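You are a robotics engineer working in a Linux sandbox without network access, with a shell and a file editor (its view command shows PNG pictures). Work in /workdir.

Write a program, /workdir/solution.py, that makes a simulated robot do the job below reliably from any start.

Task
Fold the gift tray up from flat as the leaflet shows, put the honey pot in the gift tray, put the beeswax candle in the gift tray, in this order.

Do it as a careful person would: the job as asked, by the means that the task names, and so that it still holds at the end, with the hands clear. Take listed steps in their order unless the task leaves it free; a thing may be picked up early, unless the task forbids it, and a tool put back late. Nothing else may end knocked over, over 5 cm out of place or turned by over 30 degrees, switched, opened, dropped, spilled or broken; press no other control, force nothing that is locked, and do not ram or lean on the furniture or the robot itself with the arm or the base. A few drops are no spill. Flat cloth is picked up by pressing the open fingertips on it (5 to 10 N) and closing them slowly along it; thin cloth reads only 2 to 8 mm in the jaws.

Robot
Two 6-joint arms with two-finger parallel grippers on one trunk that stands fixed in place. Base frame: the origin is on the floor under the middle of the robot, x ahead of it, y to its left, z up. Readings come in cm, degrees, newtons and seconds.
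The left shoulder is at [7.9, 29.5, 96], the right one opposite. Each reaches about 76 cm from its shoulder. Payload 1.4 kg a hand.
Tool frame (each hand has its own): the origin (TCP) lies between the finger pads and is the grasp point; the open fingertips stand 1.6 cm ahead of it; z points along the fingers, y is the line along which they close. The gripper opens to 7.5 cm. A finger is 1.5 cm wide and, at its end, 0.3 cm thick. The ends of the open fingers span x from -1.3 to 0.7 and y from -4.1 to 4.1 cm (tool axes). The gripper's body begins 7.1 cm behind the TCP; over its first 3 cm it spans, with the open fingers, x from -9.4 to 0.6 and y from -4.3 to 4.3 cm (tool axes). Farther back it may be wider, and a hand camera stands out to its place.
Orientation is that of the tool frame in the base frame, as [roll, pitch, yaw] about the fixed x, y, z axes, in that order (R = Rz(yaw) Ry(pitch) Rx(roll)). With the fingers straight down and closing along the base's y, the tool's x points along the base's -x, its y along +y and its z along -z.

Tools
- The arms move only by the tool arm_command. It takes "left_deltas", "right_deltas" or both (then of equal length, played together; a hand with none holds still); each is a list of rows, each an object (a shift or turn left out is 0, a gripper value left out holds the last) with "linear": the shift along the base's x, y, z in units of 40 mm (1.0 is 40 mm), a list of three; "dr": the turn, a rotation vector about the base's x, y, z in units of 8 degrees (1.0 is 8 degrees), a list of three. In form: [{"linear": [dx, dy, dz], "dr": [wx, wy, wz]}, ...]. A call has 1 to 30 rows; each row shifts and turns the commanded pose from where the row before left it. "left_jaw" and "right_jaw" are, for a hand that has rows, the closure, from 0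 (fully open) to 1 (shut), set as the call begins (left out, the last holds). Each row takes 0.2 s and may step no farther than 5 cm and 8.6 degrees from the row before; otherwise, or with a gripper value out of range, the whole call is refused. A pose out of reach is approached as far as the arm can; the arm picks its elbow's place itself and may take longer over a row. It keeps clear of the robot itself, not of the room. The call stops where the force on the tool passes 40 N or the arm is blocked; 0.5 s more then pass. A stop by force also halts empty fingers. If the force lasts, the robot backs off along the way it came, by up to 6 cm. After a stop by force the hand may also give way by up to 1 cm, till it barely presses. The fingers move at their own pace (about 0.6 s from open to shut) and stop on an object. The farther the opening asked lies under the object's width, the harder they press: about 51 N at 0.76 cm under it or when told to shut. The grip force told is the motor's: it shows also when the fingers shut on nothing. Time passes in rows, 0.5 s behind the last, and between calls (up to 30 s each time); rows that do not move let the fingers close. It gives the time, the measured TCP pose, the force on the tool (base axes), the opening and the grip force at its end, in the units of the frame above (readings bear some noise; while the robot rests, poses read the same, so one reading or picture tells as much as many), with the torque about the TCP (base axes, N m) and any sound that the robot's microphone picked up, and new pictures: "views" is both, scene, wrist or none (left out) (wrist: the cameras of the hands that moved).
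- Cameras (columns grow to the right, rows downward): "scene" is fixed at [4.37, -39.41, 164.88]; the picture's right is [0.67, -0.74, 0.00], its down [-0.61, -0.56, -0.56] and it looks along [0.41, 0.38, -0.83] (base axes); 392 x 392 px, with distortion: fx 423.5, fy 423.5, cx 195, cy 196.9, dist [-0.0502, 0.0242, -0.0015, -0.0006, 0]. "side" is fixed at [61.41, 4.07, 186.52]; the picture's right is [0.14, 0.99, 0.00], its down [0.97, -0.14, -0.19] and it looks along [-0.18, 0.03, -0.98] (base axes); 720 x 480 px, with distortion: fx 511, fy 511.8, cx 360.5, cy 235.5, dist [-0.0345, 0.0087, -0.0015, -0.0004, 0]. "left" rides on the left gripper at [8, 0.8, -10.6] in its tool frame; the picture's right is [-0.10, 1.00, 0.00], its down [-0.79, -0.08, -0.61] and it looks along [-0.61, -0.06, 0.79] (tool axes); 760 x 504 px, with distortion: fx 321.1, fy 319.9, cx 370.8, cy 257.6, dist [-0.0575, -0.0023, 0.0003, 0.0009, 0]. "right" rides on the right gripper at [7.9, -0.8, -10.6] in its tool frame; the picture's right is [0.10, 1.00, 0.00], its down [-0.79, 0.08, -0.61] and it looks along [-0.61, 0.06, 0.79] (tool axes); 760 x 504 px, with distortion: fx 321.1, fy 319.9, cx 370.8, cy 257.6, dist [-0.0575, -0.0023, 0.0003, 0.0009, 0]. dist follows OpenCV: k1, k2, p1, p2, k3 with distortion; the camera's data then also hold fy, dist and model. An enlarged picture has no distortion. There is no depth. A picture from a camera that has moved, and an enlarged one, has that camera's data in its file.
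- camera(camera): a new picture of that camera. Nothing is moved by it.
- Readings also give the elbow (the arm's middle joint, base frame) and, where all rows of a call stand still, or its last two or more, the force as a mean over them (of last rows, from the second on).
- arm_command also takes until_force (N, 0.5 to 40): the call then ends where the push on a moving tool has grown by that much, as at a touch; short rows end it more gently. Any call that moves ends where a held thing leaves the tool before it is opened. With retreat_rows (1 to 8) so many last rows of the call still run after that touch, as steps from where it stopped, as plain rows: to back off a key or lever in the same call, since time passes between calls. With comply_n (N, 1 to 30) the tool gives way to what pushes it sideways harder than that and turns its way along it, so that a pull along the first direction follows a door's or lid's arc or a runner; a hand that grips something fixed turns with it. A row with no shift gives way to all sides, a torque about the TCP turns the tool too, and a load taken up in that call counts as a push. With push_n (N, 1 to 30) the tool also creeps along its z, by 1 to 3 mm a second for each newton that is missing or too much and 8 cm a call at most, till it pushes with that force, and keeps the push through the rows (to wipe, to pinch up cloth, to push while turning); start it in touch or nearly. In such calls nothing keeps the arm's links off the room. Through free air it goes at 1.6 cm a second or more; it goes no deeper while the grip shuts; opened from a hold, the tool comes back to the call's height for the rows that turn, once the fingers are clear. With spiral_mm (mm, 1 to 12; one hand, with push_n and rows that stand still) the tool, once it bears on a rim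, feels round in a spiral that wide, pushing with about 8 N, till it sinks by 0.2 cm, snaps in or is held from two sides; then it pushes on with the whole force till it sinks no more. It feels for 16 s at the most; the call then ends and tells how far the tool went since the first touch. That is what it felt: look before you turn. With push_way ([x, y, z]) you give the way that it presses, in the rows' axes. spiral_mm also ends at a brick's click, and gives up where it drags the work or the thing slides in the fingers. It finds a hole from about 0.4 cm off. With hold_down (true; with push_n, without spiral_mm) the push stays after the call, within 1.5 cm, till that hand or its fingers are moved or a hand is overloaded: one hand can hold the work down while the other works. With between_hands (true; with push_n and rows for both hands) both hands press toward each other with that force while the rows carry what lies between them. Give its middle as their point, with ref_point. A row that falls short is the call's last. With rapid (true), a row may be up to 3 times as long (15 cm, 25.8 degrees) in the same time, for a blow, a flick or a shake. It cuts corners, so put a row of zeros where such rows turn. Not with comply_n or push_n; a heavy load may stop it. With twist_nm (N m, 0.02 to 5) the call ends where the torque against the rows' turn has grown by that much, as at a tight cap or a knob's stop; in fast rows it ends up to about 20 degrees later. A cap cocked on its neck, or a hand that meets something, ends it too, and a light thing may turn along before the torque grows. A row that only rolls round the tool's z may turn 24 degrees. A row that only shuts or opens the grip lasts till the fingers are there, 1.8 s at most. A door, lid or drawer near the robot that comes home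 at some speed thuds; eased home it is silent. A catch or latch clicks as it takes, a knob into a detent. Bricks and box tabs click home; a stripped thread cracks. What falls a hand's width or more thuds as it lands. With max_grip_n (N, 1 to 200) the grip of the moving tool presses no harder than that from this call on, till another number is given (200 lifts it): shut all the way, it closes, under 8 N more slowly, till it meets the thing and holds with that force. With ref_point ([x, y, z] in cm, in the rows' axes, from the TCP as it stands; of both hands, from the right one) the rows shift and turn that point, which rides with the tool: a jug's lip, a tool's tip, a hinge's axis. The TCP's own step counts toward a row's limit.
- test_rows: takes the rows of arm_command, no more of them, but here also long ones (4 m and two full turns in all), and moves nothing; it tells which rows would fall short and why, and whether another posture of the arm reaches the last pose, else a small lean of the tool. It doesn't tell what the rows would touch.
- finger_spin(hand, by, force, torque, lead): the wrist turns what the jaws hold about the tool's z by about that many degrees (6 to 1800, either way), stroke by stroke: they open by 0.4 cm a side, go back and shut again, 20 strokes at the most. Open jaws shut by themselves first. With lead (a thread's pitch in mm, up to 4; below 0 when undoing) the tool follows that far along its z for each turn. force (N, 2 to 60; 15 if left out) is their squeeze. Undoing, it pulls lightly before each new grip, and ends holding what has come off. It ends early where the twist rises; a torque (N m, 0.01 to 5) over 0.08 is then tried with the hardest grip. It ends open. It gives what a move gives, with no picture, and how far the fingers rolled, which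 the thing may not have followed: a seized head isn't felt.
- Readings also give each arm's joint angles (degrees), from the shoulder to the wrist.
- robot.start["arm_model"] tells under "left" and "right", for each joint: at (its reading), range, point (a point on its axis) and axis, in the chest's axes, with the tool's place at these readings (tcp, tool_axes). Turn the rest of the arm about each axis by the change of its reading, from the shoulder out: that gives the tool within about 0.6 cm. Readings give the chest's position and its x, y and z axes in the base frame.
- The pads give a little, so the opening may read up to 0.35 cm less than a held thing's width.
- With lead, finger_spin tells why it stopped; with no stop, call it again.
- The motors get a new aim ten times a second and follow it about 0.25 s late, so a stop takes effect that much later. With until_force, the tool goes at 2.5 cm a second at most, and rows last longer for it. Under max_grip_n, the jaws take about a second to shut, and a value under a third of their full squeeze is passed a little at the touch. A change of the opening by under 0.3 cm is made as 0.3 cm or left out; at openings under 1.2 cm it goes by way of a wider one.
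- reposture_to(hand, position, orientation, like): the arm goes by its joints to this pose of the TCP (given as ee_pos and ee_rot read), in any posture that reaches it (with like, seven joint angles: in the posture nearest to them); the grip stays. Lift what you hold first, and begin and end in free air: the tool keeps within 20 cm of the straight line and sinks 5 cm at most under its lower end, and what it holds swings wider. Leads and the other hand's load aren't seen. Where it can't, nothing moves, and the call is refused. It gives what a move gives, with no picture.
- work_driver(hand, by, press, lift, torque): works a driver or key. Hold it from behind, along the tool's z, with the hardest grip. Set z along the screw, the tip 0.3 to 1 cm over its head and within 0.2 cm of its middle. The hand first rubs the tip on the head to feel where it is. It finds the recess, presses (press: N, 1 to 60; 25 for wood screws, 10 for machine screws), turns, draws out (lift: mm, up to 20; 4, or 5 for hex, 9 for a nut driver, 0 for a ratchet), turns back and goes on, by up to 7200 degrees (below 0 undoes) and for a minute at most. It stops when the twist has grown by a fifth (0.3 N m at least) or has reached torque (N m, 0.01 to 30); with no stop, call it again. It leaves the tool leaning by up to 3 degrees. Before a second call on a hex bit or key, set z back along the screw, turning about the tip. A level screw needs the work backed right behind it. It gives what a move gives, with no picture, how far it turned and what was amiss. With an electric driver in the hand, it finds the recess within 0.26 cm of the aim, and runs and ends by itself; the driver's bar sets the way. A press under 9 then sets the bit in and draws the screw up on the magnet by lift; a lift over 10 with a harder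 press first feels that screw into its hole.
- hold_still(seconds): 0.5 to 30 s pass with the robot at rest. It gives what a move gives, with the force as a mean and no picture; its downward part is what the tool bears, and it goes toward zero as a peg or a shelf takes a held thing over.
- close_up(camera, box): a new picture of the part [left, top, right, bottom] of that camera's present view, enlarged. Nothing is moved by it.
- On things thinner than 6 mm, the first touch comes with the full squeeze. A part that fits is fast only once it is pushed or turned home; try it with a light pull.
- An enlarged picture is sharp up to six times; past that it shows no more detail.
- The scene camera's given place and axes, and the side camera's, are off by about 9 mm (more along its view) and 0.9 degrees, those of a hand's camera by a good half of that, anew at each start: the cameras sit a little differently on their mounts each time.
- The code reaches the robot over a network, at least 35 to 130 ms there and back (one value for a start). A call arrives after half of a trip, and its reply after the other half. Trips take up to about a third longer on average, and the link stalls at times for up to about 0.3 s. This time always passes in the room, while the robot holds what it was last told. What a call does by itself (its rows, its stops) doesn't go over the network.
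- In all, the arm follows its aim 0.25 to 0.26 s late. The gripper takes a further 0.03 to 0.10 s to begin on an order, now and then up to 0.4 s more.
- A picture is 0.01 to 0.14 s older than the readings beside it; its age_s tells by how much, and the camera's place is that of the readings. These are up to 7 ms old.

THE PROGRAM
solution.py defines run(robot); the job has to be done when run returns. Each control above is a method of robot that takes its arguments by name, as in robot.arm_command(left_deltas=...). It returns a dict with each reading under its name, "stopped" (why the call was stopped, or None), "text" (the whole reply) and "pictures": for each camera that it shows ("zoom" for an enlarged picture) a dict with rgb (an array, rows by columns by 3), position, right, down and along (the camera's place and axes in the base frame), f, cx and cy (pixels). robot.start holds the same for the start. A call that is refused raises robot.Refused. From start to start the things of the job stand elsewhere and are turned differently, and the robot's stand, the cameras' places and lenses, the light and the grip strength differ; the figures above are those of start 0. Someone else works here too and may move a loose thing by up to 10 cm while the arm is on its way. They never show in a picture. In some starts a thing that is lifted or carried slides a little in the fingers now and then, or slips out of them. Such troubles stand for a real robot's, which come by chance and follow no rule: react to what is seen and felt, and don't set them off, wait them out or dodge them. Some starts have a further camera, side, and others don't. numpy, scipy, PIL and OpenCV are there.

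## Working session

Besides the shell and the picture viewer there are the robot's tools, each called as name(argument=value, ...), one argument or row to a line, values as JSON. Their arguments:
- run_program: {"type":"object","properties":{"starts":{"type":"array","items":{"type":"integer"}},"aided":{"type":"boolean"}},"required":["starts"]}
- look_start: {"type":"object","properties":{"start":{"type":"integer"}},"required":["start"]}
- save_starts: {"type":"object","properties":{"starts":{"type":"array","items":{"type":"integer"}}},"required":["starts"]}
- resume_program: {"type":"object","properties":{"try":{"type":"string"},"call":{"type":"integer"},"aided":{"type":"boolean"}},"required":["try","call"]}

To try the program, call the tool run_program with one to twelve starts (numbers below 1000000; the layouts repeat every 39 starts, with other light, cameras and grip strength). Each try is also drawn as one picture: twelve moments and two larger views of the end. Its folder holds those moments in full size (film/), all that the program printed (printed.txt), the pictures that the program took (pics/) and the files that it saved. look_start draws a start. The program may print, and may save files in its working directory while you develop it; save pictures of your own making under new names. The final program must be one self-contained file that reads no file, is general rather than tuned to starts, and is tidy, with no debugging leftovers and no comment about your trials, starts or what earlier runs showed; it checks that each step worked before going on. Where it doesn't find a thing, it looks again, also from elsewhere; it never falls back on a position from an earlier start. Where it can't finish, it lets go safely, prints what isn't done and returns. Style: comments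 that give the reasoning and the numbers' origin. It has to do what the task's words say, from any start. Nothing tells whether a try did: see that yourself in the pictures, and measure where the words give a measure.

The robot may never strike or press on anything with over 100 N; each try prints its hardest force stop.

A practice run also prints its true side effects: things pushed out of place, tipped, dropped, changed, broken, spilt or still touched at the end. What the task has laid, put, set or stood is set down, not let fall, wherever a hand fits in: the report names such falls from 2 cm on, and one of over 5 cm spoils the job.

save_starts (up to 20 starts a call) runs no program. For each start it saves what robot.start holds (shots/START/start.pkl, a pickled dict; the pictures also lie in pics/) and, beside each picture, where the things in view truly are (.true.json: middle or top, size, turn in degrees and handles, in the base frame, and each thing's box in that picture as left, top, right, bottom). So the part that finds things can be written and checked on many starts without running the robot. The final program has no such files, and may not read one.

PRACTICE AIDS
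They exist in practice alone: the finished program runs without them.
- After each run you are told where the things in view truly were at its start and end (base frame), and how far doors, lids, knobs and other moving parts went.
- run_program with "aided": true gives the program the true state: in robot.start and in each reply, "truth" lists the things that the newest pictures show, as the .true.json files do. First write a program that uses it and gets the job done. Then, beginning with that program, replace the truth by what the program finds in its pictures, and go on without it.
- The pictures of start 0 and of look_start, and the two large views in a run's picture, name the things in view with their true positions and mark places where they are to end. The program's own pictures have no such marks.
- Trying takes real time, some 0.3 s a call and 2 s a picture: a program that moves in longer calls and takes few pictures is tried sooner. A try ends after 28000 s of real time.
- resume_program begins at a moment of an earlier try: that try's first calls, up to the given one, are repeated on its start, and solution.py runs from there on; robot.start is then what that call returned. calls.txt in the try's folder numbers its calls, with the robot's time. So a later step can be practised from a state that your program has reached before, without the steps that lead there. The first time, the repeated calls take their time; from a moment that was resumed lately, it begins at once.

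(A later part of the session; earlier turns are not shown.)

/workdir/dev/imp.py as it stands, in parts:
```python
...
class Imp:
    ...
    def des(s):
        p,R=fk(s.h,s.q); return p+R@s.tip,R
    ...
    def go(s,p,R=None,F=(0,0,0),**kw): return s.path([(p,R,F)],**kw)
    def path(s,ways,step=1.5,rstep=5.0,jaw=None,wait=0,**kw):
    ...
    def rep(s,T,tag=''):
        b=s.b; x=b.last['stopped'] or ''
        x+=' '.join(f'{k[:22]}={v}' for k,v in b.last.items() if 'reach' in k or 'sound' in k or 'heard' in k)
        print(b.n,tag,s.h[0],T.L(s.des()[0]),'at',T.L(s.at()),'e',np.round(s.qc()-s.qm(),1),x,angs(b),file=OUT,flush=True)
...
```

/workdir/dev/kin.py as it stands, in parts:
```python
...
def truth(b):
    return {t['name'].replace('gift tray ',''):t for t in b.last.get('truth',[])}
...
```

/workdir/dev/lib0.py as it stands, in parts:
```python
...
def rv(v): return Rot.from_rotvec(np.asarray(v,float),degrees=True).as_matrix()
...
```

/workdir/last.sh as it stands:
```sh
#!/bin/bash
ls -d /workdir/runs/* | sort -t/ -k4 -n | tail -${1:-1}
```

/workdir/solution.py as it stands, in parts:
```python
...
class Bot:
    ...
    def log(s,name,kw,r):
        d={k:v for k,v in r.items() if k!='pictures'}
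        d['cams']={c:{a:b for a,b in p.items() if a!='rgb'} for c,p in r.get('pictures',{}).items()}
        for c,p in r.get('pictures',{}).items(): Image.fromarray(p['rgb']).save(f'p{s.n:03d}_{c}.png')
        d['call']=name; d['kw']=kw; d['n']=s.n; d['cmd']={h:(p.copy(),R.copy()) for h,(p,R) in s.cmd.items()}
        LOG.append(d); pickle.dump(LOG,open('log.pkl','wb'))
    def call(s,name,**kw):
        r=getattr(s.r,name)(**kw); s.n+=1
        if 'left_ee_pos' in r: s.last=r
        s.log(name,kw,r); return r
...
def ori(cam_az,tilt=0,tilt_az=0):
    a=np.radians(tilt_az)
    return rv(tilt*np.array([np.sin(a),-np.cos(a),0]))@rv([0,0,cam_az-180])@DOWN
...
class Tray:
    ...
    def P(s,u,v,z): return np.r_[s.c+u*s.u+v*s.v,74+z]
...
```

run_program(
  starts=[18],
  aided=true,
)

```text
start 18: the program ran to its end; ended at 106 s after 39 calls; force stops 0; side effects: gift tray is still touched; gift tray back is still touched; picture: runs/012_start18/film.png
truly, at the start (base frame, cm): gift tray middle [45.7, -5.5, 74.1], turned 101.0 degrees; honey pot middle [54.4, 23.1, 77.2], turned -56.0 degrees; gift tray inside top [45.3, -5.5, 74.3], turned 101.0 degrees; beeswax candle middle [54.9, -38.1, 76.7], turned -68.0 degrees; gift tray right inner wall middle [42.2, 11.6, 74.1], turned to -0.0 degrees (shut 90.0, open 0.0); gift tray left inner wall middle [49.1, -22.5, 74.1], turned to -0.0 degrees (shut 90.0, open 0.0); gift tray left back ear middle [39.8, -17.8, 74.1], turned to 0.0 degrees (shut 90.0, open 0.0)
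truly, at the end (base frame, cm): gift tray middle [39.8, 1.8, 74.3], turned 110.0 degrees; honey pot middle [54.4, 23.1, 77.2], turned -56.0 degrees; gift tray inside top [39.5, 1.7, 74.4], turned 110.0 degrees; beeswax candle middle [54.9, -38.1, 76.7], turned -68.0 degrees; gift tray back wall middle [32.0, -1.0, 74.1], turned to -3.4 degrees (shut 90.0, open 0.0); gift tray right outer wall middle [35.9, 12.6, 74.1], turned to 1.0 degrees (shut 90.0, open 0.0); gift tray right front ear middle [43.8, 14.9, 74.2], turned to 1.3 degrees (shut 90.0, open 0.0); gift tray right wall top middle [34.9, 15.4, 74.2], turned to -0.0 degrees (shut 90.0, open 0.0); gift tray right inner wall middle [33.9, 18.2, 74.2], turned to -0.0 degrees (shut 90.0, open 0.0); gift tray front wall middle [47.7, 4.6, 74.3], turned to 0.1 degrees (shut 90.0, open 0.0); gift tray left back ear middle [35.9, -11.3, 74.4], turned to 1.2 degrees (shut 90.0, open 0.0); gift tray right back ear middle [28.4, 9.4, 74.0], turned to 0.0 degrees (shut 90.0, open 0.0); gift tray left outer wall middle [43.7, -9.0, 74.5], turned to 0.0 degrees (shut 90.0, open 0.0); gift tray left wall top middle [44.7, -11.8, 74.5], turned to -0.1 degrees (shut 90.0, open 0.0); gift tray left inner wall middle [45.7, -14.6, 74.6], turned to -0.1 degrees (shut 90.0, open 0.0); gift tray left front ear middle [51.2, -5.7, 74.5], turned to 0.1 degrees (shut 90.0, open 0.0)
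truly, parts that move: gift tray right inner wall turns from 90 (shut) to 0 (open) degrees: -0 at the start, -0 to -0 on the way, -0 at the end; gift tray left inner wall turns from 90 (shut) to 0 (open) degrees: -0 at the start, -0.1 to -0 on the way, -0.1 at the end; gift tray left back ear turns from 90 (shut) to 0 (open) degrees: 0 at the start, 0 to 1.3 on the way, 1.2 at the end; gift tray front wall turns from 90 (shut) to 0 (open) degrees: -0 at the start, -0 to 0.1 on the way, 0.1 at the end; gift tray back wall turns from 90 (shut) to 0 (open) degrees: -0 at the start, -13.8 to 5 on the way, -3.4 at the end; gift tray left outer wall turns from 90 (shut) to 0 (open) degrees: 0 at the start, -0.1 to 0.1 on the way, 0 at the end; gift tray right outer wall turns from 90 (shut) to 0 (open) degrees: 0 at the start, 0 to 3.9 on the way, 1 at the end; gift tray left front ear turns from 90 (shut) to 0 (open) degrees: -0 at the start, -0 to 0.1 on the way, 0.1 at the end
```

```bash
cd /workdir && cat $(./last.sh)/out.txt | sed 's/| L.*//'
```

```text
2  r [0.  0.  0.3] at [ 0.11 -0.23  0.51] e [ 0.1  1.9  0.6 -1.1  1.   0.7]  c[45.7, -5.5, 74.1] 101 t0 F0.0 B0.0 
3  r [0.  0.  0.3] at [ 0.07 -0.25  0.37] e [ 0.1  3.3  1.4 -0.4  1.   0.7]  c[45.7, -5.5, 74.1] 101 t0 F0.0 B0.0 
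4 slow r [3.  0.  0.3] at [ 0.77 -0.36  0.36] e [ 1.2  3.1 -0.1 -1.3 -2.4  1.6]  c[45.6, -5.3, 74.1] 101 t0 F0.0 B0.0 
5 slow r [6.  0.  0.3] at [ 3.87 -0.55  0.37] e [ 1.   3.1  0.  -1.9 -2.1  1.3]  c[45.3, -3.5, 74.1] 102 t0 F0.0 B0.0 
6 fast r [9.  0.  0.3] at [ 7.08 -0.28  0.45] e [ 0.7  2.8  1.  -2.3 -2.4  1.7]  c[45.1, -0.8, 74.1] 102 t0 F0.1 B0.0 
7 fb r [12.91 -5.45  0.3 ] at [11.65 -3.91  0.66] e [ 1.1 -0.1  3.4 -1.  -2.9  1.5]  c[41.4, 2.2, 74.2] 103 t0 F0.1 B0.1 
8 fb r [13.17 -7.85  0.3 ] at [12.62 -6.02  0.69] e [ 0.9 -0.3  3.7 -0.2 -2.3  1.4]  c[39.5, 2.7, 74.1] 103 t0 F0.1 B0.1 
9 fb r [12.58 -8.47  0.3 ] at [12.49 -6.44  0.72] e [ 0.3 -0.1  3.2  1.3 -1.9 -0.2]  c[39.2, 2.6, 74.1] 103 t0 F0.1 B0.1 
10  r [12.58 -8.47  3.3 ] at [12.01 -7.92  3.2 ] e [ 0.1 -2.1  0.1 -0.  -0.6 -0.1]  c[38.7, 2.3, 74.1] 104 t0 F0.1 B0.1 
11  r [ -2. -13.   6.] at [ -1.87 -13.64   5.82] e [-0.1 -1.9  2.  -3.1  1.5 -2.9]  c[38.7, 2.3, 74.1] 104 t0 F0.1 B0.1 
14  l [7.  3.  0.3] at [7.28 2.52 0.16] e [ 0.2  3.3  1.6  0.2  1.6 -0.1]  c[38.8, 2.2, 74.1] 104 t0 F0.1 B0.1 
15  r [ -2.  -12.   -1.8] at [ -2.   -12.49  -1.89] e [-0.9  0.8 -0.  -3.2 -1.2 -1.8]  c[38.8, 2.2, 74.1] 104 t0 F0.1 B0.1 
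16  r [-2.  -9.6 -1.8] at [ -1.81 -10.11  -1.84] e [-1.1  1.  -0.2 -0.9 -1.4 -2.1]  c[38.8, 2.2, 74.1] 104 t0 F0.1 B-0.0 
17 up-10 r [-2.   -9.59 -0.69] at [ -1.87 -10.19  -1.11] e [-0.9 -2.3 -0.  -0.9 -0.7 -1.8]  c[38.8, 2.2, 74.2] 104 t0 F0.1 B3.1 
18 down r [-2.   -9.36 -1.5 ] at [ -1.96 -10.07  -1.69] e [-0.9  1.  -0.4 -3.  -0.7 -1.8]  c[38.9, 2.2, 74.1] 105 t0 F0.1 B0.7 
19 up0 r [-2.   -9.65  0.  ] at [ -2.12 -10.38  -0.62] e [-0.3 -2.4  1.4 -0.4  1.  -0.2]  c[39.0, 2.1, 74.3] 105 t1 F0.1 B4.2 
20 down r [-2.   -9.36 -1.5 ] at [-1.94 -9.99 -1.64] e [-0.9  0.9 -0.1 -3.2 -0.7 -1.5]  c[39.0, 2.1, 74.1] 105 t0 F0.1 B-0.0 
21 up10 r [-2.   -9.59  0.69] at [ -2.28 -10.42   0.07] e [-0.3 -2.5 -0.3 -1.2  0.9 -0.1]  c[39.2, 2.1, 74.3] 107 t1 F0.1 B5.0 
22 down r [-2.   -9.36 -1.5 ] at [-1.88 -9.85 -1.6 ] e [-0.8  0.9 -0.1 -3.  -0.7 -1.4]  c[39.2, 2.1, 74.1] 107 t0 F0.1 B0.1 
23 up20 r [-2.   -9.41  1.37] at [ -2.24 -10.45   0.71] e [-0.4 -2.7  0.1 -2.2 -0.4 -0.4]  c[39.5, 2.0, 74.4] 108 t2 F0.1 B4.7 
24 down r [-2.   -9.36 -1.5 ] at [-1.72 -9.83 -1.75] e [-0.8  0.9  1.4 -1.7 -0.4 -1.5]  c[39.5, 2.0, 74.2] 108 t0 F0.1 B-0.3 
25 up30 r [-2.   -9.11  2.  ] at [ -2.17 -10.05   1.34] e [-0.9 -2.5 -0.4 -1.2 -0.4 -1.4]  c[39.8, 1.9, 74.1] 110 t0 F0.1 B0.5 
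26 down r [-2.   -9.36 -1.5 ] at [-1.84 -9.69 -0.17] e [-1.1  3.   1.9 -4.6 -1.2 -0. ]  c[39.8, 1.9, 74.7] 109 t4 F0.1 B-13.8 
27 up45 r [-2.   -8.48  2.83] at [-1.69 -8.62  2.85] e [-0.9 -1.9  0.1 -0.3 -1.4 -1.5]  c[39.8, 1.9, 74.2] 110 t0 F0.1 B-0.3 
28 down r [-2.   -9.65  0.  ] at [-2.08 -9.9   0.41] e [-0.3  1.6  1.8 -3.3  0.   0.4]  c[39.8, 1.9, 74.2] 110 t1 F0.1 B-2.1 
29 up60 r [-2.   -7.65  3.46] at [-1.71 -7.83  3.36] e [-0.9 -2.  -0.2  0.1 -1.5 -1.6]  c[39.8, 1.9, 74.2] 110 t0 F0.1 B-0.2 
30 down r [-2.   -9.65  0.  ] at [-2.   -9.93  0.42] e [-0.3  1.6  2.  -3.5  0.1  0.1]  c[39.8, 1.9, 74.2] 110 t1 F0.1 B-2.0 
31 up75 r [-2.   -6.69  3.86] at [-1.64 -6.83  3.88] e [-0.9  0.9 -0.1 -0.  -1.4 -1.6]  c[39.8, 1.8, 74.2] 110 t0 F0.1 B-0.2 
32 down r [-2.   -9.65  0.  ] at [-1.89 -9.9   0.42] e [-0.4  1.5  2.3 -3.6 -0.  -0.1]  c[39.8, 1.8, 74.2] 110 t1 F0.1 B-2.0 
33 up90 r [-2.   -5.65  4.  ] at [-1.58 -5.78  4.07] e [-1.   0.8  0.1 -0.2 -1.6 -1.8]  c[39.8, 1.8, 74.2] 110 t0 F0.1 B-0.2 
34 down r [-2.   -9.65  0.  ] at [-1.92 -9.95  0.37] e [-0.4  1.3  2.5 -4.   0.1  0.1]  c[39.8, 1.8, 74.3] 110 t1 F0.1 B-2.5 
35 up105 r [-2.   -4.61  3.86] at [-1.62 -4.85  3.92] e [-1.   0.9  0.1 -0.5 -1.4 -1.8]  c[39.8, 1.8, 74.2] 110 t0 F0.1 B-0.2 
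36 down r [-2.   -9.65  0.  ] at [-1.86 -9.94  0.38] e [-0.4  1.5  2.1 -3.4  0.2 -0.3]  c[39.8, 1.8, 74.2] 110 t1 F0.1 B-2.4 
39 rest r [-2.   -9.65  0.  ] at [-1.92 -9.9   0.34] e [-0.4  1.4  2.1 -3.2 -0.  -0.3]  c[39.8, 1.8, 74.3] 110 t1 F0.1 B-3.4 
```

```bash
cd /workdir && cat >> dev/imp.py <<'E'
def resume(b,d,n):
    L=pickle.load(open(f'/workdir/runs/{d}/log.pkl','rb')); b.cmd={h:(p.copy(),R.copy()) for h,(p,R) in L[n]['cmd'].items()}
E
cat > dev/e9.py <<'E'
def run(robot):
    b=Bot(robot); b.cmd=CMD
    b.call('arm_command',right_deltas=[{}],views='both')
    T=Tray(b); A=Imp(b,'left'); B=Imp(b,'right')
    Rb=ori(-80,33,10)
    B.go(T.P(-2,-13,6),Rb,jaw=1,step=2,rstep=7); B.rep(T)
    Ra=ori(150,35,-80)
    A.go(T.P(4,-1.5,3),Ra,jaw=1,step=3,rstep=7)
    A.go(T.P(4,-1.5,0.3),Ra,step=0.7)
    A.go(T.P(4,-1.5,0.3),Ra,[0,0,-14],step=0.7); A.rep(T)
    B.go(T.P(-2,-12.0,-1.8),Rb,step=1.5); B.rep(T)
    B.go(T.P(-2,-9.0,-1.8),Rb,step=1,views='both'); B.rep(T)
    def arc(a,r=3.5): return T.P(-2,-5.65-r*np.cos(np.radians(a)),r*np.sin(np.radians(a)))
    for a in (-10,10,30):
        B.go(arc(a),Rb,step=0.5,views='wrist'); B.rep(T,f'up{a}')
        B.go(arc(-28),Rb,step=0.5,wait=2,views='wrist'); B.rep(T,'down')
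    for a in (45,60,75,90,105,120):
        B.path([(arc(x),Rb) for x in range(0,a+1,15)],step=0.7,views='wrist'); B.rep(T,f'up{a}')
        B.path([(arc(x),Rb) for x in range(a-15,-16,-15)],step=0.7,wait=2,views='wrist'); B.rep(T,'down')
    b.call('hold_still',seconds=10); b.call('camera',camera='side'); b.call('arm_command',right_deltas=[{}],views='both'); B.rep(T,'rest')
E
cat > mk.py <<'E'
import sys,pickle,numpy as np
# mk.py exp [run call]: builds solution.py, with the commanded poses of that moment
s=''.join(open(f'dev/{n}.py').read() for n in ('lib0','kin','imp'))
if len(sys.argv)>2:
    L=pickle.load(open(f'runs/{sys.argv[2]}/log.pkl','rb')); c=L[int(sys.argv[3])]['cmd']
    s+='CMD={'+','.join(f"'{h}':(np.array({p.tolist()}),np.array({R.tolist()}))" for h,(p,R) in c.items())+'}\n'
open('solution.py','w').write(s+open(f'dev/{sys.argv[1]}.py').read())
E
python3 mk.py e9 012_start18 10; sed -n 9,12p runs/012_start18/calls.txt | cut -c1-150
```

```text
9 28.6 s arm_command
10 30.0 s arm_command
11 33.2 s arm_command
12 36.5 s arm_command
```

resume_program(
  try="012_start18",
  call=10,
  aided=true,
)

```text
start 18: the program ran to its end; ended at 110 s after 28 calls; force stops 0; side effects: gift tray is still touched; picture: runs/013_start18/film.png
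truly, at the start (base frame, cm): gift tray middle [45.7, -5.5, 74.1], turned 101.0 degrees; honey pot middle [54.4, 23.1, 77.2], turned -56.0 degrees; gift tray inside top [45.3, -5.5, 74.3], turned 101.0 degrees; beeswax candle middle [54.9, -38.1, 76.7], turned -68.0 degrees; gift tray right inner wall middle [42.2, 11.6, 74.1], turned to -0.0 degrees (shut 90.0, open 0.0); gift tray left inner wall middle [49.1, -22.5, 74.1], turned to -0.0 degrees (shut 90.0, open 0.0); gift tray left back ear middle [39.8, -17.8, 74.1], turned to 0.0 degrees (shut 90.0, open 0.0)
truly, at the end (base frame, cm): gift tray middle [38.8, 2.0, 74.1], turned 104.0 degrees; honey pot middle [54.4, 23.1, 77.2], turned -56.0 degrees; gift tray inside top [38.4, 2.0, 74.3], turned 104.0 degrees; beeswax candle middle [54.9, -38.1, 76.7], turned -68.0 degrees; gift tray right outer wall middle [36.0, 13.2, 74.1], turned to 0.1 degrees (shut 90.0, open 0.0); gift tray right back ear middle [28.2, 10.7, 74.1], turned to 0.0 degrees (shut 90.0, open 0.0); gift tray back wall middle [30.7, 0.0, 74.1], turned to 0.1 degrees (shut 90.0, open 0.0); gift tray right wall top middle [35.2, 16.1, 74.2], turned to -0.0 degrees (shut 90.0, open 0.0); gift tray right front ear middle [44.0, 14.7, 74.2], turned to 0.0 degrees (shut 90.0, open 0.0); gift tray front wall middle [46.8, 4.1, 74.2], turned to 0.1 degrees (shut 90.0, open 0.0); gift tray right inner wall middle [34.5, 18.9, 74.2], turned to -0.0 degrees (shut 90.0, open 0.0); gift tray left back ear middle [33.5, -10.6, 74.2], turned to 0.0 degrees (shut 90.0, open 0.0); gift tray left outer wall middle [41.6, -9.1, 74.2], turned to -0.0 degrees (shut 90.0, open 0.0); gift tray left wall top middle [42.3, -12.0, 74.2], turned to 0.0 degrees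 (shut 90.0, open 0.0); gift tray left front ear middle [49.4, -6.6, 74.2], turned to 0.1 degrees (shut 90.0, open 0.0); gift tray left inner wall middle [43.0, -14.8, 74.2], turned to 0.0 degrees (shut 90.0, open 0.0)
truly, parts that move: gift tray right inner wall turns from 90 (shut) to 0 (open) degrees: -0 at the start, -0 to -0 on the way, -0 at the end; gift tray left inner wall turns from 90 (shut) to 0 (open) degrees: -0 at the start, -0 to -0 on the way, 0 at the end; gift tray left back ear turns from 90 (shut) to 0 (open) degrees: 0 at the start, 0 to 0 on the way, 0 at the end; gift tray front wall turns from 90 (shut) to 0 (open) degrees: -0 at the start, -0 to 0.1 on the way, 0.1 at the end; gift tray back wall turns from 90 (shut) to 0 (open) degrees: -0 at the start, -0 to 0.1 on the way, 0.1 at the end; gift tray left outer wall turns from 90 (shut) to 0 (open) degrees: 0 at the start, 0 to 0 on the way, -0 at the end; gift tray right outer wall turns from 90 (shut) to 0 (open) degrees: 0 at the start, 0 to 0.1 on the way, 0.1 at the end; gift tray left front ear turns from 90 (shut) to 0 (open) degrees: -0 at the start, -0 to 0.1 on the way, 0.1 at the end
```

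```bash
cd /workdir && cat $(./last.sh)/out.txt | sed 's/| L.*//'
```

```text
2  r [ -2. -13.   6.] at [ -1.97 -13.62   5.73] e [-0.2 -2.   2.  -3.2  1.4 -2.8]  c[38.7, 2.3, 74.1] 104 t0 F0.1 B0.1 
5  l [ 4.  -1.5  0.3] at [ 4.32 -1.93  0.09] e [ 0.2  4.9  2.7  2.2  5.6 -0.9]  c[38.8, 2.1, 74.1] 104 t0 F0.1 B0.1 
6  r [ -2.  -12.   -1.8] at [ -1.79 -13.29   5.94] e [ -2.3  16.6   0.4 -19.2  -1.3  -3.2] right hand out of reac=row 1 (row 1: the arm would meet the robot's body; short by 2.9 cm and 3.0 degrees) c[38.8, 2.1, 74.1] 104 t0 F0.1 B0.1 
7  r [-2.  -9.  -1.8] at [ -2.68 -10.86   6.65] e [ -2.5  18.4  -2.1 -16.9  -2.5  -3.3]  c[38.8, 2.1, 74.1] 104 t0 F0.1 B0.1 
8 up-10 r [-2.   -9.1  -0.61] at [ -2.75 -11.05   7.87] e [ -2.2  15.5   0.4 -17.2  -1.   -1.6]  c[38.8, 2.1, 74.1] 104 t0 F0.1 B0.1 
9 down r [-2.   -8.74 -1.64] at [ -2.2  -10.23   7.02] e [ -2.6  18.2  -1.7 -17.7  -2.8  -2.7]  c[38.8, 2.1, 74.1] 104 t0 F0.1 B0.1 
10 up10 r [-2.   -9.1   0.61] at [ -3.07 -11.1    8.82] e [ -1.9  14.6   1.2 -17.8  -1.   -1.2]  c[38.8, 2.1, 74.1] 104 t0 F0.1 B0.1 
11 down r [-2.   -8.74 -1.64] at [-1.85 -9.98  7.26] e [ -2.6  18.2  -1.  -17.8  -2.7  -2.9]  c[38.8, 2.1, 74.1] 104 t0 F0.1 B0.1 
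12 up30 r [-2.   -8.68  1.75] at [-1.89 -9.88 10.45] e [ -2.5  13.3   1.9 -17.1  -2.7  -2.7]  c[38.8, 2.1, 74.1] 104 t0 F0.1 B0.1 
13 down r [-2.   -8.74 -1.64] at [ -2.08 -10.22   7.04] e [ -2.2  18.   -1.2 -18.1  -2.7  -1.6]  c[38.8, 2.1, 74.1] 104 t0 F0.1 B0.1 
14 up45 r [-2.   -8.12  2.48] at [-1.96 -9.29 11.16] e [ -2.5  12.8   2.2 -16.8  -3.   -2.7]  c[38.8, 2.1, 74.1] 104 t0 F0.1 B0.1 
15 down r [-2.   -9.03 -0.91] at [ -2.34 -10.28   7.79] e [ -2.2  17.8  -0.6 -18.5  -2.7  -2.7]  c[38.8, 2.1, 74.1] 104 t0 F0.1 B0.1 
16 up60 r [-2.   -7.4   3.03] at [-2.06 -8.58 11.73] e [ -2.4  12.3   2.7 -17.1  -3.2  -2.9]  c[38.8, 2.1, 74.1] 104 t0 F0.1 B0.1 
17 down r [-2.   -9.03 -0.91] at [ -2.23 -10.17   7.87] e [ -2.2  17.9  -0.7 -18.   -2.8  -2.6]  c[38.8, 2.1, 74.1] 104 t0 F0.1 B0.1 
18 up75 r [-2.   -6.56  3.38] at [-2.43 -8.08 11.66] e [ -2.4  14.9   1.4 -16.   -3.1  -2.6]  c[38.8, 2.1, 74.1] 104 t0 F0.1 B0.1 
19 down r [-2.   -9.03 -0.91] at [ -2.29 -10.24   7.72] e [ -2.2  17.6  -0.5 -18.4  -2.7  -2.7]  c[38.8, 2.1, 74.1] 104 t0 F0.1 B0.1 
20 up90 r [-2.   -5.65  3.5 ] at [-2.42 -7.18 12.02] e [ -2.3  15.3   1.2 -15.7  -3.   -2.5]  c[38.8, 2.1, 74.1] 104 t0 F0.1 B0.1 
21 down r [-2.   -9.03 -0.91] at [ -2.25 -10.19   7.69] e [ -2.1  17.5  -0.5 -18.1  -2.7  -2.8]  c[38.8, 2.1, 74.1] 104 t0 F0.1 B0.1 
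22 up105 r [-2.   -4.74  3.38] at [-2.35 -6.25 11.87] e [ -2.3  14.8   1.3 -17.4  -3.3  -2.9]  c[38.8, 2.1, 74.1] 104 t0 F0.1 B0.1 
23 down r [-2.   -9.03 -0.91] at [ -2.05 -10.13   7.79] e [ -2.2  17.7  -0.5 -17.8  -2.5  -2.8]  c[38.8, 2.1, 74.1] 104 t0 F0.1 B0.1 
24 up120 r [-2.   -3.9   3.03] at [-2.45 -5.38 11.48] e [ -2.1  14.8   1.  -17.1  -3.1  -2.8]  c[38.8, 2.1, 74.1] 104 t0 F0.1 B0.1 
25 down r [-2.   -9.03 -0.91] at [ -2.13 -10.09   7.74] e [ -2.   17.5  -0.3 -18.   -2.5  -2.7]  c[38.8, 2.1, 74.1] 104 t0 F0.1 B0.1 
28 rest r [-2.   -9.03 -0.91] at [ -2.09 -10.05   7.72] e [ -2.1  17.4  -0.3 -17.8  -2.6  -2.6]  c[38.8, 2.0, 74.1] 104 t0 F0.1 B0.1 
```

```bash
cd /workdir && python3 - <<'E'
s=open('dev/e9.py').read()
s=s.replace("Rb=ori(-80,33,10)\n","Rb=ori(-80,30,10); sy=-np.sign(Rb[2,1]); B.tip=np.array([0.3,sy*3.75,1.6])\n").replace("Rb,jaw=1,step=2","Rb,jaw=0,step=2").replace("T.P(-2,","T.P(-3,")
open('dev/e9.py','w').write(s)
E
python3 mk.py e9 012_start18 10
```

```text
(no output)
```

resume_program(
  try="012_start18",
  call=10,
  aided=true,
)

```text
start 18: the program ran to its end; ended at 112 s after 28 calls; force stops 0; side effects: gift tray is still touched; picture: runs/014_start18/film.png
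truly, at the start (base frame, cm): gift tray middle [45.7, -5.5, 74.1], turned 101.0 degrees; honey pot middle [54.4, 23.1, 77.2], turned -56.0 degrees; gift tray inside top [45.3, -5.5, 74.3], turned 101.0 degrees; beeswax candle middle [54.9, -38.1, 76.7], turned -68.0 degrees; gift tray right inner wall middle [42.2, 11.6, 74.1], turned to -0.0 degrees (shut 90.0, open 0.0); gift tray left inner wall middle [49.1, -22.5, 74.1], turned to -0.0 degrees (shut 90.0, open 0.0); gift tray left back ear middle [39.8, -17.8, 74.1], turned to 0.0 degrees (shut 90.0, open 0.0)
truly, at the end (base frame, cm): gift tray middle [40.7, 2.4, 74.1], turned 116.0 degrees; honey pot middle [54.4, 23.1, 77.2], turned -56.0 degrees; gift tray inside top [40.4, 2.2, 74.3], turned 116.0 degrees; beeswax candle middle [54.9, -38.1, 76.7], turned -68.0 degrees; gift tray back wall middle [33.3, -1.2, 74.9], turned to 15.5 degrees (shut 90.0, open 0.0); gift tray right outer wall middle [35.7, 12.7, 74.2], turned to 0.1 degrees (shut 90.0, open 0.0); gift tray right back ear middle [28.7, 8.7, 74.8], turned to 0.0 degrees (shut 90.0, open 0.0); gift tray right wall top middle [34.4, 15.4, 74.2], turned to -0.0 degrees (shut 90.0, open 0.0); gift tray left back ear middle [38.3, -11.0, 74.8], turned to 0.0 degrees (shut 90.0, open 0.0); gift tray right front ear middle [43.3, 15.8, 74.2], turned to 0.0 degrees (shut 90.0, open 0.0); gift tray front wall middle [48.2, 6.0, 74.2], turned to 0.1 degrees (shut 90.0, open 0.0); gift tray right inner wall middle [33.1, 18.1, 74.2], turned to -0.0 degrees (shut 90.0, open 0.0); gift tray left outer wall middle [45.8, -7.9, 74.2], turned to 0.0 degrees (shut 90.0, open 0.0); gift tray left wall top middle [47.1, -10.6, 74.2], turned to 0.0 degrees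 (shut 90.0, open 0.0); gift tray left inner wall middle [48.3, -13.3, 74.2], turned to 0.0 degrees (shut 90.0, open 0.0); gift tray left front ear middle [52.9, -3.9, 74.2], turned to 0.1 degrees (shut 90.0, open 0.0)
truly, parts that move: gift tray right inner wall turns from 90 (shut) to 0 (open) degrees: -0 at the start, -0 to -0 on the way, -0 at the end; gift tray left inner wall turns from 90 (shut) to 0 (open) degrees: -0 at the start, -0 to -0 on the way, 0 at the end; gift tray left back ear turns from 90 (shut) to 0 (open) degrees: 0 at the start, 0 to 0 on the way, 0 at the end; gift tray back wall turns from 90 (shut) to 0 (open) degrees: 0.1 at the start, 0 to 36.8 on the way, 15.5 at the end; gift tray right outer wall turns from 90 (shut) to 0 (open) degrees: 0.1 at the start, 0.1 to 0.1 on the way, 0.1 at the end; gift tray right back ear turns from 90 (shut) to 0 (open) degrees: 0 at the start, 0 to 0 on the way, 0 at the end; gift tray front wall turns from 90 (shut) to 0 (open) degrees: 0.1 at the start, 0.1 to 0.1 on the way, 0.1 at the end; gift tray right wall top turns from 90 (shut) to 0 (open) degrees: 0 at the start, 0 to 0 on the way, -0 at the end
```

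```bash
cd /workdir && cat $(./last.sh)/out.txt | sed 's/| L.*//'
```

```text
2  r [ -3. -13.   6.] at [ -2.88 -13.63   5.94] e [-0.2 -1.6  1.7 -2.9  1.2 -2.7]  c[38.7, 2.3, 74.1] 104 t0 F0.1 B0.1 
5  l [ 4.  -1.5  0.3] at [ 4.38 -1.94  0.1 ] e [ 0.3  5.   2.4  2.5  5.6 -1.1]  c[38.8, 2.1, 74.1] 104 t0 F0.1 B0.1 
6  r [ -3.  -12.   -1.8] at [ -2.77 -12.32  -1.91] e [-1.   0.6  0.2 -2.6 -1.3 -1.7]  c[38.8, 2.1, 74.1] 104 t0 F0.1 B0.1 
7  r [-3.  -9.  -1.8] at [ -2.88 -10.12  -2.06] e [-1.2  1.1 -0.5 -1.6 -0.2 -2.2]  c[38.8, 2.1, 74.1] 104 t0 F0.1 B0.0 
8 up-10 r [-3.   -9.1  -0.61] at [ -2.91 -10.19  -1.31] e [-0.6 -2.5  1.5 -0.9  1.4 -0.6]  c[38.8, 2.1, 74.1] 104 t0 F0.1 B5.5 
9 down r [-3.   -8.74 -1.64] at [ -3.03 -10.08  -2.  ] e [-1.2  1.  -0.6 -3.9  0.1 -2. ]  c[38.8, 2.1, 74.1] 104 t0 F0.1 B0.4 
10 up10 r [-3.   -9.1   0.61] at [ -3.18 -10.38  -0.37] e [-0.3 -2.9  1.6 -1.4  1.8 -0.8]  c[38.9, 2.1, 74.1] 104 t0 F0.1 B10.3 
11 down r [-3.   -8.74 -1.64] at [ -3.06 -10.04  -2.07] e [-1.   0.7 -0.3 -4.2  0.2 -1.7]  c[38.9, 2.1, 74.1] 104 t0 F0.1 B-0.0 
12 up30 r [-3.   -8.68  1.75] at [ -3.22 -10.25   0.31] e [-0.9 -3.6 -0.5 -1.3  0.8 -1.6]  c[38.9, 2.1, 74.1] 105 t0 F0.1 B15.7 
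13 down r [-3.   -8.74 -1.64] at [-2.83 -9.98 -2.13] e [-0.9  0.9  1.4 -3.3  0.9 -1.6]  c[38.9, 2.1, 74.1] 105 t0 F0.1 B1.0 
14 up45 r [-3.   -8.12  2.48] at [ -3.32 -10.     0.88] e [-1.  -3.3 -1.4 -0.8  0.8 -2.1]  c[38.9, 2.1, 74.1] 105 t0 F0.1 B22.3 
15 down r [-3.   -9.03 -0.91] at [ -3.01 -10.09  -1.32] e [-0.6  0.6  0.1 -4.2  0.8 -1.5]  c[38.9, 2.1, 74.1] 105 t0 F0.1 B6.3 
16 up60 r [-3.   -7.4   3.03] at [-3.33 -9.73  1.25] e [-1.3 -3.6 -1.1 -2.   1.1 -2.4]  c[39.0, 2.0, 74.1] 105 t0 F0.1 B26.8 
17 down r [-3.   -9.03 -0.91] at [-2.93 -9.85 -1.21] e [-0.6  0.8 -0.2 -3.3  0.4 -1.4]  c[39.0, 2.0, 74.1] 105 t0 F0.1 B9.3 
18 up75 r [-3.   -6.56  3.38] at [-3.61 -9.21  1.63] e [-1.2 -0.5 -1.5 -2.7  1.3 -2.2]  c[39.3, 2.0, 74.1] 107 t0 F0.1 B33.3 
19 down r [-3.   -9.03 -0.91] at [-3.02 -9.5  -1.14] e [-0.5  0.7 -0.  -3.  -0.3 -1.1]  c[39.3, 2.0, 74.1] 107 t0 F0.1 B12.4 
20 up90 r [-3.   -5.65  3.5 ] at [-3.79 -8.72  2.05] e [-1.4  0.1 -1.5 -4.2  1.2 -2.4]  c[39.6, 2.1, 74.1] 109 t0 F0.1 B36.8 
21 down r [-3.   -9.03 -0.91] at [-2.95 -9.21 -1.05] e [-0.5  0.5  0.4 -3.  -0.9 -1.1]  c[39.6, 2.1, 74.1] 109 t0 F0.1 B12.2 
22 up105 r [-3.   -4.74  3.38] at [-3.86 -8.27  1.97] e [-1.7  0.1 -1.4 -5.5  1.2 -2.5]  c[40.1, 2.2, 74.1] 112 t0 F0.1 B34.2 
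23 down r [-3.   -9.03 -0.91] at [-2.74 -8.86 -0.97] e [-0.3  0.8  0.  -1.5 -0.8 -1. ]  c[40.1, 2.2, 74.1] 112 t0 F0.1 B16.1 
24 up120 r [-3.   -3.9   3.03] at [-3.83 -8.15  1.8 ] e [-2.3  1.2 -2.5 -7.6  1.3 -2.9] right hand out of reac=row 17 (row 17: the arm would meet the other arm; short by 0.4 cm and 1.0 degrees) c[40.7, 2.4, 74.1] 116 t0 F0.1 B26.0 
25 down r [-3.   -9.03 -0.91] at [-2.95 -9.71 -0.88] e [-1.   1.5 -1.  -2.3 -1.  -1.8]  c[40.7, 2.4, 74.1] 116 t0 F0.1 B15.5 
28 rest r [-3.   -9.03 -0.91] at [-2.86 -9.61 -0.87] e [-1.   1.4 -0.8 -2.3 -0.9 -1.7]  c[40.7, 2.4, 74.1] 116 t0 F0.1 B15.5 
```

```bash
cd /workdir && wc -l runs/014_start18/calls.txt; tail -2 runs/014_start18/calls.txt; cat > dev/e10.py <<'E'
def run(robot):
    b=Bot(robot); b.cmd=CMD
    b.call('arm_command',right_deltas=[{}],views='both')
    T=Tray(b); A=Imp(b,'left'); B=Imp(b,'right'); B.tip=np.zeros(3)
    def wall(a,r=2.6,dz=0.0):
        return T.P(-3,-5.65-r*np.cos(np.radians(a)),0.15+dz+r*np.sin(np.radians(a))),ori(T.a-180,90-a,T.a-90)
    B.go(*wall(62,3.2),jaw=0.5,step=0.5,wait=2); B.rep(T)
    B.go(*wall(62,3.2),jaw=1,step=0.5,wait=4,views='both'); B.rep(T)
    A.go(T.P(4,-1.5,3),step=1); A.go([35,25,92],step=3); A.rep(T)
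    b.call('camera',camera='side'); b.call('arm_command',right_deltas=[{}],views='both'); B.rep(T)
    a0=62
    for a in (75,90,105,120,135,150):
        B.path([wall(x,3.2,-0.3) for x in np.arange(a0,a+0.1,(a-a0)/4)],step=0.7,views='wrist'); B.rep(T,f'up{a}')
        a0=a-15
        B.go(*wall(a0,3.4),jaw=0.3,step=0.7,wait=3,views='wrist'); B.rep(T,'open')
        if a==120:
            b.call('hold_still',seconds=10); b.call('arm_command',right_deltas=[{}],views='both'); B.rep(T,'rest')
        T=Tray(b)
        B.go(*wall(a0,3.2),jaw=1,step=0.7,wait=3)
    B.go(*wall(a0,3.4),jaw=0.3,step=0.7,wait=3,views='both'); B.rep(T,'open')
E
python3 mk.py e10 014_start18 16
```

```text
38 runs/014_start18/calls.txt
37 110.7 s camera
38 111.7 s arm_command
```

resume_program(
  try="014_start18",
  call=26,
  aided=true,
)

```text
start 18: the program crashed; ended at 88 s after 13 calls; force stops 0; side effects: gift tray back is still touched; picture: runs/015_start18/film.png
truly, at the start (base frame, cm): gift tray middle [45.7, -5.5, 74.1], turned 101.0 degrees; honey pot middle [54.4, 23.1, 77.2], turned -56.0 degrees; gift tray inside top [45.3, -5.5, 74.3], turned 101.0 degrees; beeswax candle middle [54.9, -38.1, 76.7], turned -68.0 degrees; gift tray right inner wall middle [42.2, 11.6, 74.1], turned to -0.0 degrees (shut 90.0, open 0.0); gift tray left inner wall middle [49.1, -22.5, 74.1], turned to -0.0 degrees (shut 90.0, open 0.0); gift tray left back ear middle [39.8, -17.8, 74.1], turned to 0.0 degrees (shut 90.0, open 0.0)
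truly, at the end (base frame, cm): gift tray middle [45.9, 5.8, 74.1], turned 114.0 degrees; honey pot middle [54.4, 23.1, 77.2], turned -56.0 degrees; gift tray inside top [45.5, 5.6, 74.3], turned 114.0 degrees; beeswax candle middle [54.9, -38.1, 76.7], turned -68.0 degrees; gift tray back wall middle [40.0, 3.2, 76.7], turned to 72.2 degrees (shut 90.0, open 0.0); gift tray left back ear middle [44.5, -6.8, 76.6], turned to 0.1 degrees (shut 90.0, open 0.0); gift tray left outer wall middle [50.5, -4.7, 74.2], turned to 0.8 degrees (shut 90.0, open 0.0); gift tray right back ear middle [35.5, 13.2, 76.5], turned to 0.0 degrees (shut 90.0, open 0.0); gift tray left wall top middle [51.8, -7.4, 74.2], turned to 0.1 degrees (shut 90.0, open 0.0); gift tray front wall middle [53.5, 9.2, 74.2], turned to 1.2 degrees (shut 90.0, open 0.0); gift tray left inner wall middle [53.0, -10.1, 74.3], turned to -0.0 degrees (shut 90.0, open 0.0); gift tray right outer wall middle [41.2, 16.3, 74.2], turned to 0.0 degrees (shut 90.0, open 0.0); gift tray left front ear middle [57.8, -0.9, 74.3], turned to 1.2 degrees (shut 90.0, open 0.0); gift tray right wall top middle [40.0, 19.0, 74.2], turned to 0.0 degrees (shut 90.0, open 0.0); gift tray right inner wall middle [38.8, 21.7, 74.2], turned to 0.0 degrees (shut 90.0, open 0.0); gift tray right front ear middle [48.9, 19.2, 74.2], turned to 0.1 degrees (shut 90.0, open 0.0)
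truly, parts that move: gift tray right inner wall turns from 90 (shut) to 0 (open) degrees: -0 at the start, -0 to -0 on the way, 0 at the end; gift tray left inner wall turns from 90 (shut) to 0 (open) degrees: -0 at the start, -0 to -0 on the way, -0 at the end; gift tray left back ear turns from 90 (shut) to 0 (open) degrees: 0 at the start, 0 to 0.1 on the way, 0.1 at the end; gift tray back wall turns from 90 (shut) to 0 (open) degrees: 0.1 at the start, 0 to 82.4 on the way, 72.2 at the end; gift tray right outer wall turns from 90 (shut) to 0 (open) degrees: 0.1 at the start, -0.1 to 0.3 on the way, 0 at the end; gift tray right back ear turns from 90 (shut) to 0 (open) degrees: 0 at the start, 0 to 0 on the way, 0 at the end; gift tray front wall turns from 90 (shut) to 0 (open) degrees: 0.1 at the start, 0.1 to 1.2 on the way, 1.2 at the end; gift tray right wall top turns from 90 (shut) to 0 (open) degrees: 0 at the start, 0 to 0 on the way, 0 at the end
Traceback (most recent call last):
  File "solution.py", line 163, in run
    B.path([wall(x,3.2,-0.3) for x in np.arange(a0,a+0.1,(a-a0)/4)],step=0.7,views='wrist'); B.rep(T,f'up{a}')
    ~~~~~~^^^^^^^^^^^^^^^^^^^^^^^^^^^^^^^^^^^^^^^^^^^^^^^^^^^^^^^^^^^^^^^^^^^^^^^^^^^^^^^^^
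  File "solution.py", line 131, in path
    rows=s.plan(ways,step,rstep)+[{}]*wait; h=s.h
         ~~~~~~^^^^^^^^^^^^^^^^^
  File "solution.py", line 122, in plan
    if m<3: raise RuntimeError(f'margin {s.h} {p+(q-p)*t} {m} {qd}')
            ^^^^^^^^^^^^^^^^^^^^^^^^^^^^^^^^^^^^^^^^^^^^^^^^^^^^^^^^
RuntimeError: margin right [40.85  0.01 76.94] -3.063193505020621 [ 43.83  81.7   21.2   91.06  84.48 -68.85]
```

```bash
cd /workdir && cat $(./last.sh)/out.txt | sed 's/| L.*//'
```

```text
2  r [-3.   -7.15  2.98] at [-3.35 -8.59  2.19] e [-0.9 -2.   1.1 -4.1  0.1 -2.2]  c[39.5, 2.1, 74.1] 108 t0 F0.4 B15.1 
3  r [-3.   -7.15  2.98] at [-3.35 -7.4   4.45] e [-0.8  1.1  0.9 -3.9 -2.7 -1.3]  c[39.7, 2.2, 74.1] 109 t0 F0.5 B61.7 
5  l [23.25  2.09 18.  ] at [23.22  2.58 18.06] e [-0.2 -1.2 -0.9  2.  -1.  -1.7]  c[40.2, 2.9, 74.3] 109 t1 F0.5 B60.1 
7  r [-3.   -7.15  2.98] at [-2.95 -6.9   4.57] e [-0.7  1.1  0.9 -2.1 -2.6 -1.1]  c[40.2, 2.9, 74.3] 109 t1 F0.5 B60.1 
8 up75 r [-3.   -6.48  2.94] at [-2.62 -4.68  4.66] e [-1.   2.1  0.6  1.8 -5.9 -0.9]  c[41.7, 3.4, 74.2] 109 t0 F0.5 B69.2 
9 open r [-3.   -7.35  3.09] at [-2.77 -7.69  2.88] e [-0.3 -1.9  1.8 -2.3  0.8  0. ]  c[41.7, 3.2, 74.1] 107 t0 F0.4 B30.0 
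11 up90 r [-3.   -5.65  3.05] at [-2.46 -3.13  5.34] e [-1.1  3.   1.   2.6 -6.1 -1.4]  c[44.8, 5.2, 74.3] 110 t1 F0.8 B82.4 
12 open r [-3.   -6.53  3.43] at [-2.74 -6.78  3.27] e [-0.3 -2.   1.8 -1.9  0.7 -0. ]  c[44.2, 4.6, 74.2] 112 t0 F0.6 B31.9 
```

```bash
cd /workdir && wc -l runs/015_start18/calls.txt; cat > dev/e11.py <<'E'
def run(robot):
    b=Bot(robot); b.cmd=CMD
    b.call('arm_command',right_deltas=[{}],views='both')
    T=Tray(b); A=Imp(b,'left'); B=Imp(b,'right'); B.tip=np.zeros(3)
    def wall(a,r=3.6,dz=0.0):
        return T.P(0,-5.65-r*np.cos(np.radians(a)),0.15+dz+r*np.sin(np.radians(a))),ori(T.a-180,90-a,T.a-90)
    # carry the blank round
    p,R=B.des(); Q=rv([0,0,50-T.a]); c0=T.P(0,0,0); c1=np.array([43,-3,74.])
    B.path([(p+[0,0,1.5],R),(c1+Q@(p-c0)+[0,0,1.5],Q@R),(c1+Q@(p-c0),Q@R)],step=1.5,views='both'); B.rep(T)
    def free(a):
        p,R=wall(a,5.0)
        B.go(p,R,jaw=0,step=0.9,wait=3,views='wrist'); B.rep(T,'open')
    T=Tray(b); free(60)
    for a,t in ((90,0),(90,10),(90,20),(120,0),(140,0),(140,10),(150,0)):
        T=Tray(b); a0=max(truth(b)['back wall']['now'],50)
        B.go(*wall(a0),step=0.7,wait=1)
        B.path([],jaw=1,wait=4,views='wrist'); B.rep(T,'grip')
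        B.path([wall(x) for x in np.linspace(a0,a,5)[1:]],step=0.7,rstep=7,views='wrist'); B.rep(T,f'up{a}')
        if t: b.call('hold_still',seconds=t)
        a1=max(a-45,50)
        B.path([wall(x) for x in np.linspace(a,a1,4)[1:]],step=0.7,rstep=7,views='wrist'); B.rep(T,f'back')
        T=Tray(b); free(a1)
        if t==20:
            b.call('hold_still',seconds=10); b.call('arm_command',right_deltas=[{}],views='both'); B.rep(T,'rest')
E
python3 mk.py e11 015_start18 13
```

```text
39 runs/015_start18/calls.txt
```

resume_program(
  try="015_start18",
  call=39,
  aided=true,
)

```text
start 18: the program crashed; ended at 170 s after 24 calls; force stops 0; side effects: gift tray back is still touched; picture: runs/016_start18/film.png
truly, at the start (base frame, cm): gift tray middle [45.7, -5.5, 74.1], turned 101.0 degrees; honey pot middle [54.4, 23.1, 77.2], turned -56.0 degrees; gift tray inside top [45.3, -5.5, 74.3], turned 101.0 degrees; beeswax candle middle [54.9, -38.1, 76.7], turned -68.0 degrees; gift tray right inner wall middle [42.2, 11.6, 74.1], turned to -0.0 degrees (shut 90.0, open 0.0); gift tray left inner wall middle [49.1, -22.5, 74.1], turned to -0.0 degrees (shut 90.0, open 0.0); gift tray left back ear middle [39.8, -17.8, 74.1], turned to 0.0 degrees (shut 90.0, open 0.0)
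truly, at the end (base frame, cm): gift tray middle [47.6, -2.2, 74.5], turned 63.0 degrees; honey pot middle [55.7, 23.0, 77.2], turned -43.0 degrees; gift tray inside top [47.2, -2.0, 74.6], turned 63.0 degrees; beeswax candle middle [54.9, -38.1, 76.7], turned -68.0 degrees; gift tray back wall middle [41.0, 1.2, 76.5], turned to 48.6 degrees (shut 90.0, open 0.0); gift tray left back ear middle [36.2, -8.7, 76.7], turned to 0.1 degrees (shut 90.0, open 0.0); gift tray right back ear middle [45.9, 10.9, 76.0], turned to -0.4 degrees (shut 90.0, open 0.0); gift tray left outer wall middle [42.5, -12.5, 74.9], turned to -0.1 degrees (shut 90.0, open 0.0); gift tray right outer wall middle [52.7, 8.1, 74.1], turned to 2.0 degrees (shut 90.0, open 0.0); gift tray front wall middle [55.0, -5.9, 74.5], turned to 1.1 degrees (shut 90.0, open 0.0); gift tray left wall top middle [41.1, -15.2, 75.0], turned to 0.1 degrees (shut 90.0, open 0.0); gift tray right wall top middle [54.0, 10.7, 74.2], turned to 0.7 degrees (shut 90.0, open 0.0); gift tray left inner wall middle [39.8, -17.8, 75.0], turned to -0.0 degrees (shut 90.0, open 0.0); gift tray right inner wall middle [55.4, 13.4, 74.2], turned to 0.5 degrees (shut 90.0, open 0.0); gift tray left front ear middle [50.0, -15.7, 74.9], turned to 0.8 degrees (shut 90.0, open 0.0); gift tray right front ear middle [59.8, 3.9, 74.2], turned to 1.8 degrees (shut 90.0, open 0.0)
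truly, parts that move: gift tray right inner wall turns from 90 (shut) to 0 (open) degrees: -0 at the start, -0 to 0.6 on the way, 0.5 at the end; gift tray left inner wall turns from 90 (shut) to 0 (open) degrees: -0 at the start, -0 to -0 on the way, -0 at the end; gift tray left back ear turns from 90 (shut) to 0 (open) degrees: 0 at the start, 0 to 0.1 on the way, 0.1 at the end; gift tray back wall turns from 90 (shut) to 0 (open) degrees: 26.8 at the start, 15.1 to 85.8 on the way, 48.6 at the end; gift tray right outer wall turns from 90 (shut) to 0 (open) degrees: 0.1 at the start, -0.1 to 2.6 on the way, 2 at the end; gift tray right back ear turns from 90 (shut) to 0 (open) degrees: 0 at the start, -0.4 to 0 on the way, -0.4 at the end; gift tray right wall top turns from 90 (shut) to 0 (open) degrees: -0 at the start, -0 to 0.8 on the way, 0.7 at the end; gift tray right front ear turns from 90 (shut) to 0 (open) degrees: 0 at the start, 0 to 2.3 on the way, 1.8 at the end
Traceback (most recent call last):
  File "solution.py", line 168, in run
    B.path([wall(x) for x in np.linspace(a0,a,5)[1:]],step=0.7,rstep=7,views='wrist'); B.rep(T,f'up{a}')
    ~~~~~~^^^^^^^^^^^^^^^^^^^^^^^^^^^^^^^^^^^^^^^^^^^^^^^^^^^^^^^^^^^^^^^^^^^^^^^^^^^
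  File "solution.py", line 131, in path
    rows=s.plan(ways,step,rstep)+[{}]*wait; h=s.h
         ~~~~~~^^^^^^^^^^^^^^^^^
  File "solution.py", line 122, in plan
    if m<3: raise RuntimeError(f'margin {s.h} {p+(q-p)*t} {m} {qd}')
            ^^^^^^^^^^^^^^^^^^^^^^^^^^^^^^^^^^^^^^^^^^^^^^^^^^^^^^^^
RuntimeError: margin right [42.88 -0.23 77.53] -5.3660914822848405 None
```

```bash
cd /workdir && cat $(./last.sh)/out.txt | sed 's/| L.*//'
```

```text
2  r [ -1.15 -11.93   5.21] at [ -0.81 -11.95   5.43] e [-0.8  0.9  2.2 -2.  -1.2  0.7]  c[43.6, -2.5, 74.3] 51 t2 F1.6 B68.4 
3 open r [ 0.   -8.15  4.48] at [ 0.11 -8.53  4.64] e [-0.   0.3  1.5 -1.2  1.3  0.1]  c[44.5, -3.1, 74.2] 52 t0 F1.4 B39.1 
5 grip r [ 0.   -7.96  2.91] at [ 0.65 -8.75  3.49] e [-0.6  0.7  1.9 -2.8  0.6 -0.6]  c[45.2, -3.1, 74.3] 55 t1 F1.2 B48.3 
6 up90 r [ 0.   -5.65  3.75] at [ 0.55 -5.11  4.62] e [-0.6  1.6  0.6  0.2 -3.6 -1.9]  c[45.8, -4.0, 74.2] 54 t0 F1.2 B85.5 
7 back r [ 0.   -7.96  2.91] at [ 0.46 -8.39  3.61] e [-0.1  1.3  1.2 -0.8  1.2  0.4]  c[45.4, -3.5, 74.4] 54 t2 F1.2 B48.9 
8 open r [ 0.   -8.86  3.98] at [ 0.02 -8.77  3.98] e [-0.1 -2.7  2.7 -2.4 -0.9 -1.3]  c[45.5, -3.5, 74.1] 54 t0 F1.2 B42.7 
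10 grip r [ 0.   -7.96  2.91] at [-0.18 -7.74  3.09] e [-0.4  0.8  1.7 -2.1 -0.8 -1. ]  c[46.5, -3.8, 74.6] 57 t3 F1.2 B47.3 
11 up90 r [ 0.   -5.65  3.75] at [ 0.29 -5.34  4.22] e [-0.6  1.1  0.6 -0.  -2.9 -1.9]  c[46.8, -3.7, 74.4] 56 t2 F2.1 B84.4 
13 back r [ 0.   -7.96  2.91] at [ 0.33 -8.65  3.03] e [-0.2  1.2  0.3 -0.   2.3  0.6]  c[46.2, -2.8, 74.3] 57 t1 F1.3 B50.2 
14 open r [ 0.   -8.86  3.98] at [ 0.2  -8.81  4.08] e [-0.1 -2.9  3.6 -2.9 -0.9 -1.9]  c[46.2, -2.9, 74.1] 57 t0 F1.3 B48.6 
16 grip r [ 0.   -7.96  2.91] at [ 0.06 -7.86  3.06] e [-0.5  0.5  2.4 -2.1 -0.8 -1.2]  c[47.2, -3.1, 74.5] 60 t2 F1.1 B47.1 
17 up90 r [ 0.   -5.65  3.75] at [ 0.47 -5.29  4.21] e [-0.7  0.8  1.2  0.  -3.  -1.7]  c[47.5, -3.0, 74.3] 59 t2 F1.6 B84.8 
19 back r [ 0.   -7.96  2.91] at [ 0.47 -8.59  3.16] e [-0.1  0.9  1.1 -2.6  2.1  0.3]  c[46.8, -2.4, 74.4] 60 t2 F1.2 B50.1 
20 open r [ 0.   -8.86  3.98] at [ 0.07 -8.68  3.92] e [ 0.3 -2.7  3.1 -2.6 -1.5 -1.5]  c[46.8, -2.5, 74.2] 60 t0 F1.2 B49.2 
22 rest r [ 0.   -8.86  3.98] at [ 0.09 -8.86  3.92] e [ 0.2 -2.5  3.  -2.5 -1.2 -1.4]  c[46.8, -2.5, 74.2] 60 t0 F1.2 B49.2 
24 grip r [ 0.   -7.96  2.91] at [ 0.09 -8.04  2.96] e [-0.4  0.6  2.4 -2.2 -1.1 -0.9]  c[47.6, -2.2, 74.5] 63 t2 F1.1 B48.6 
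```

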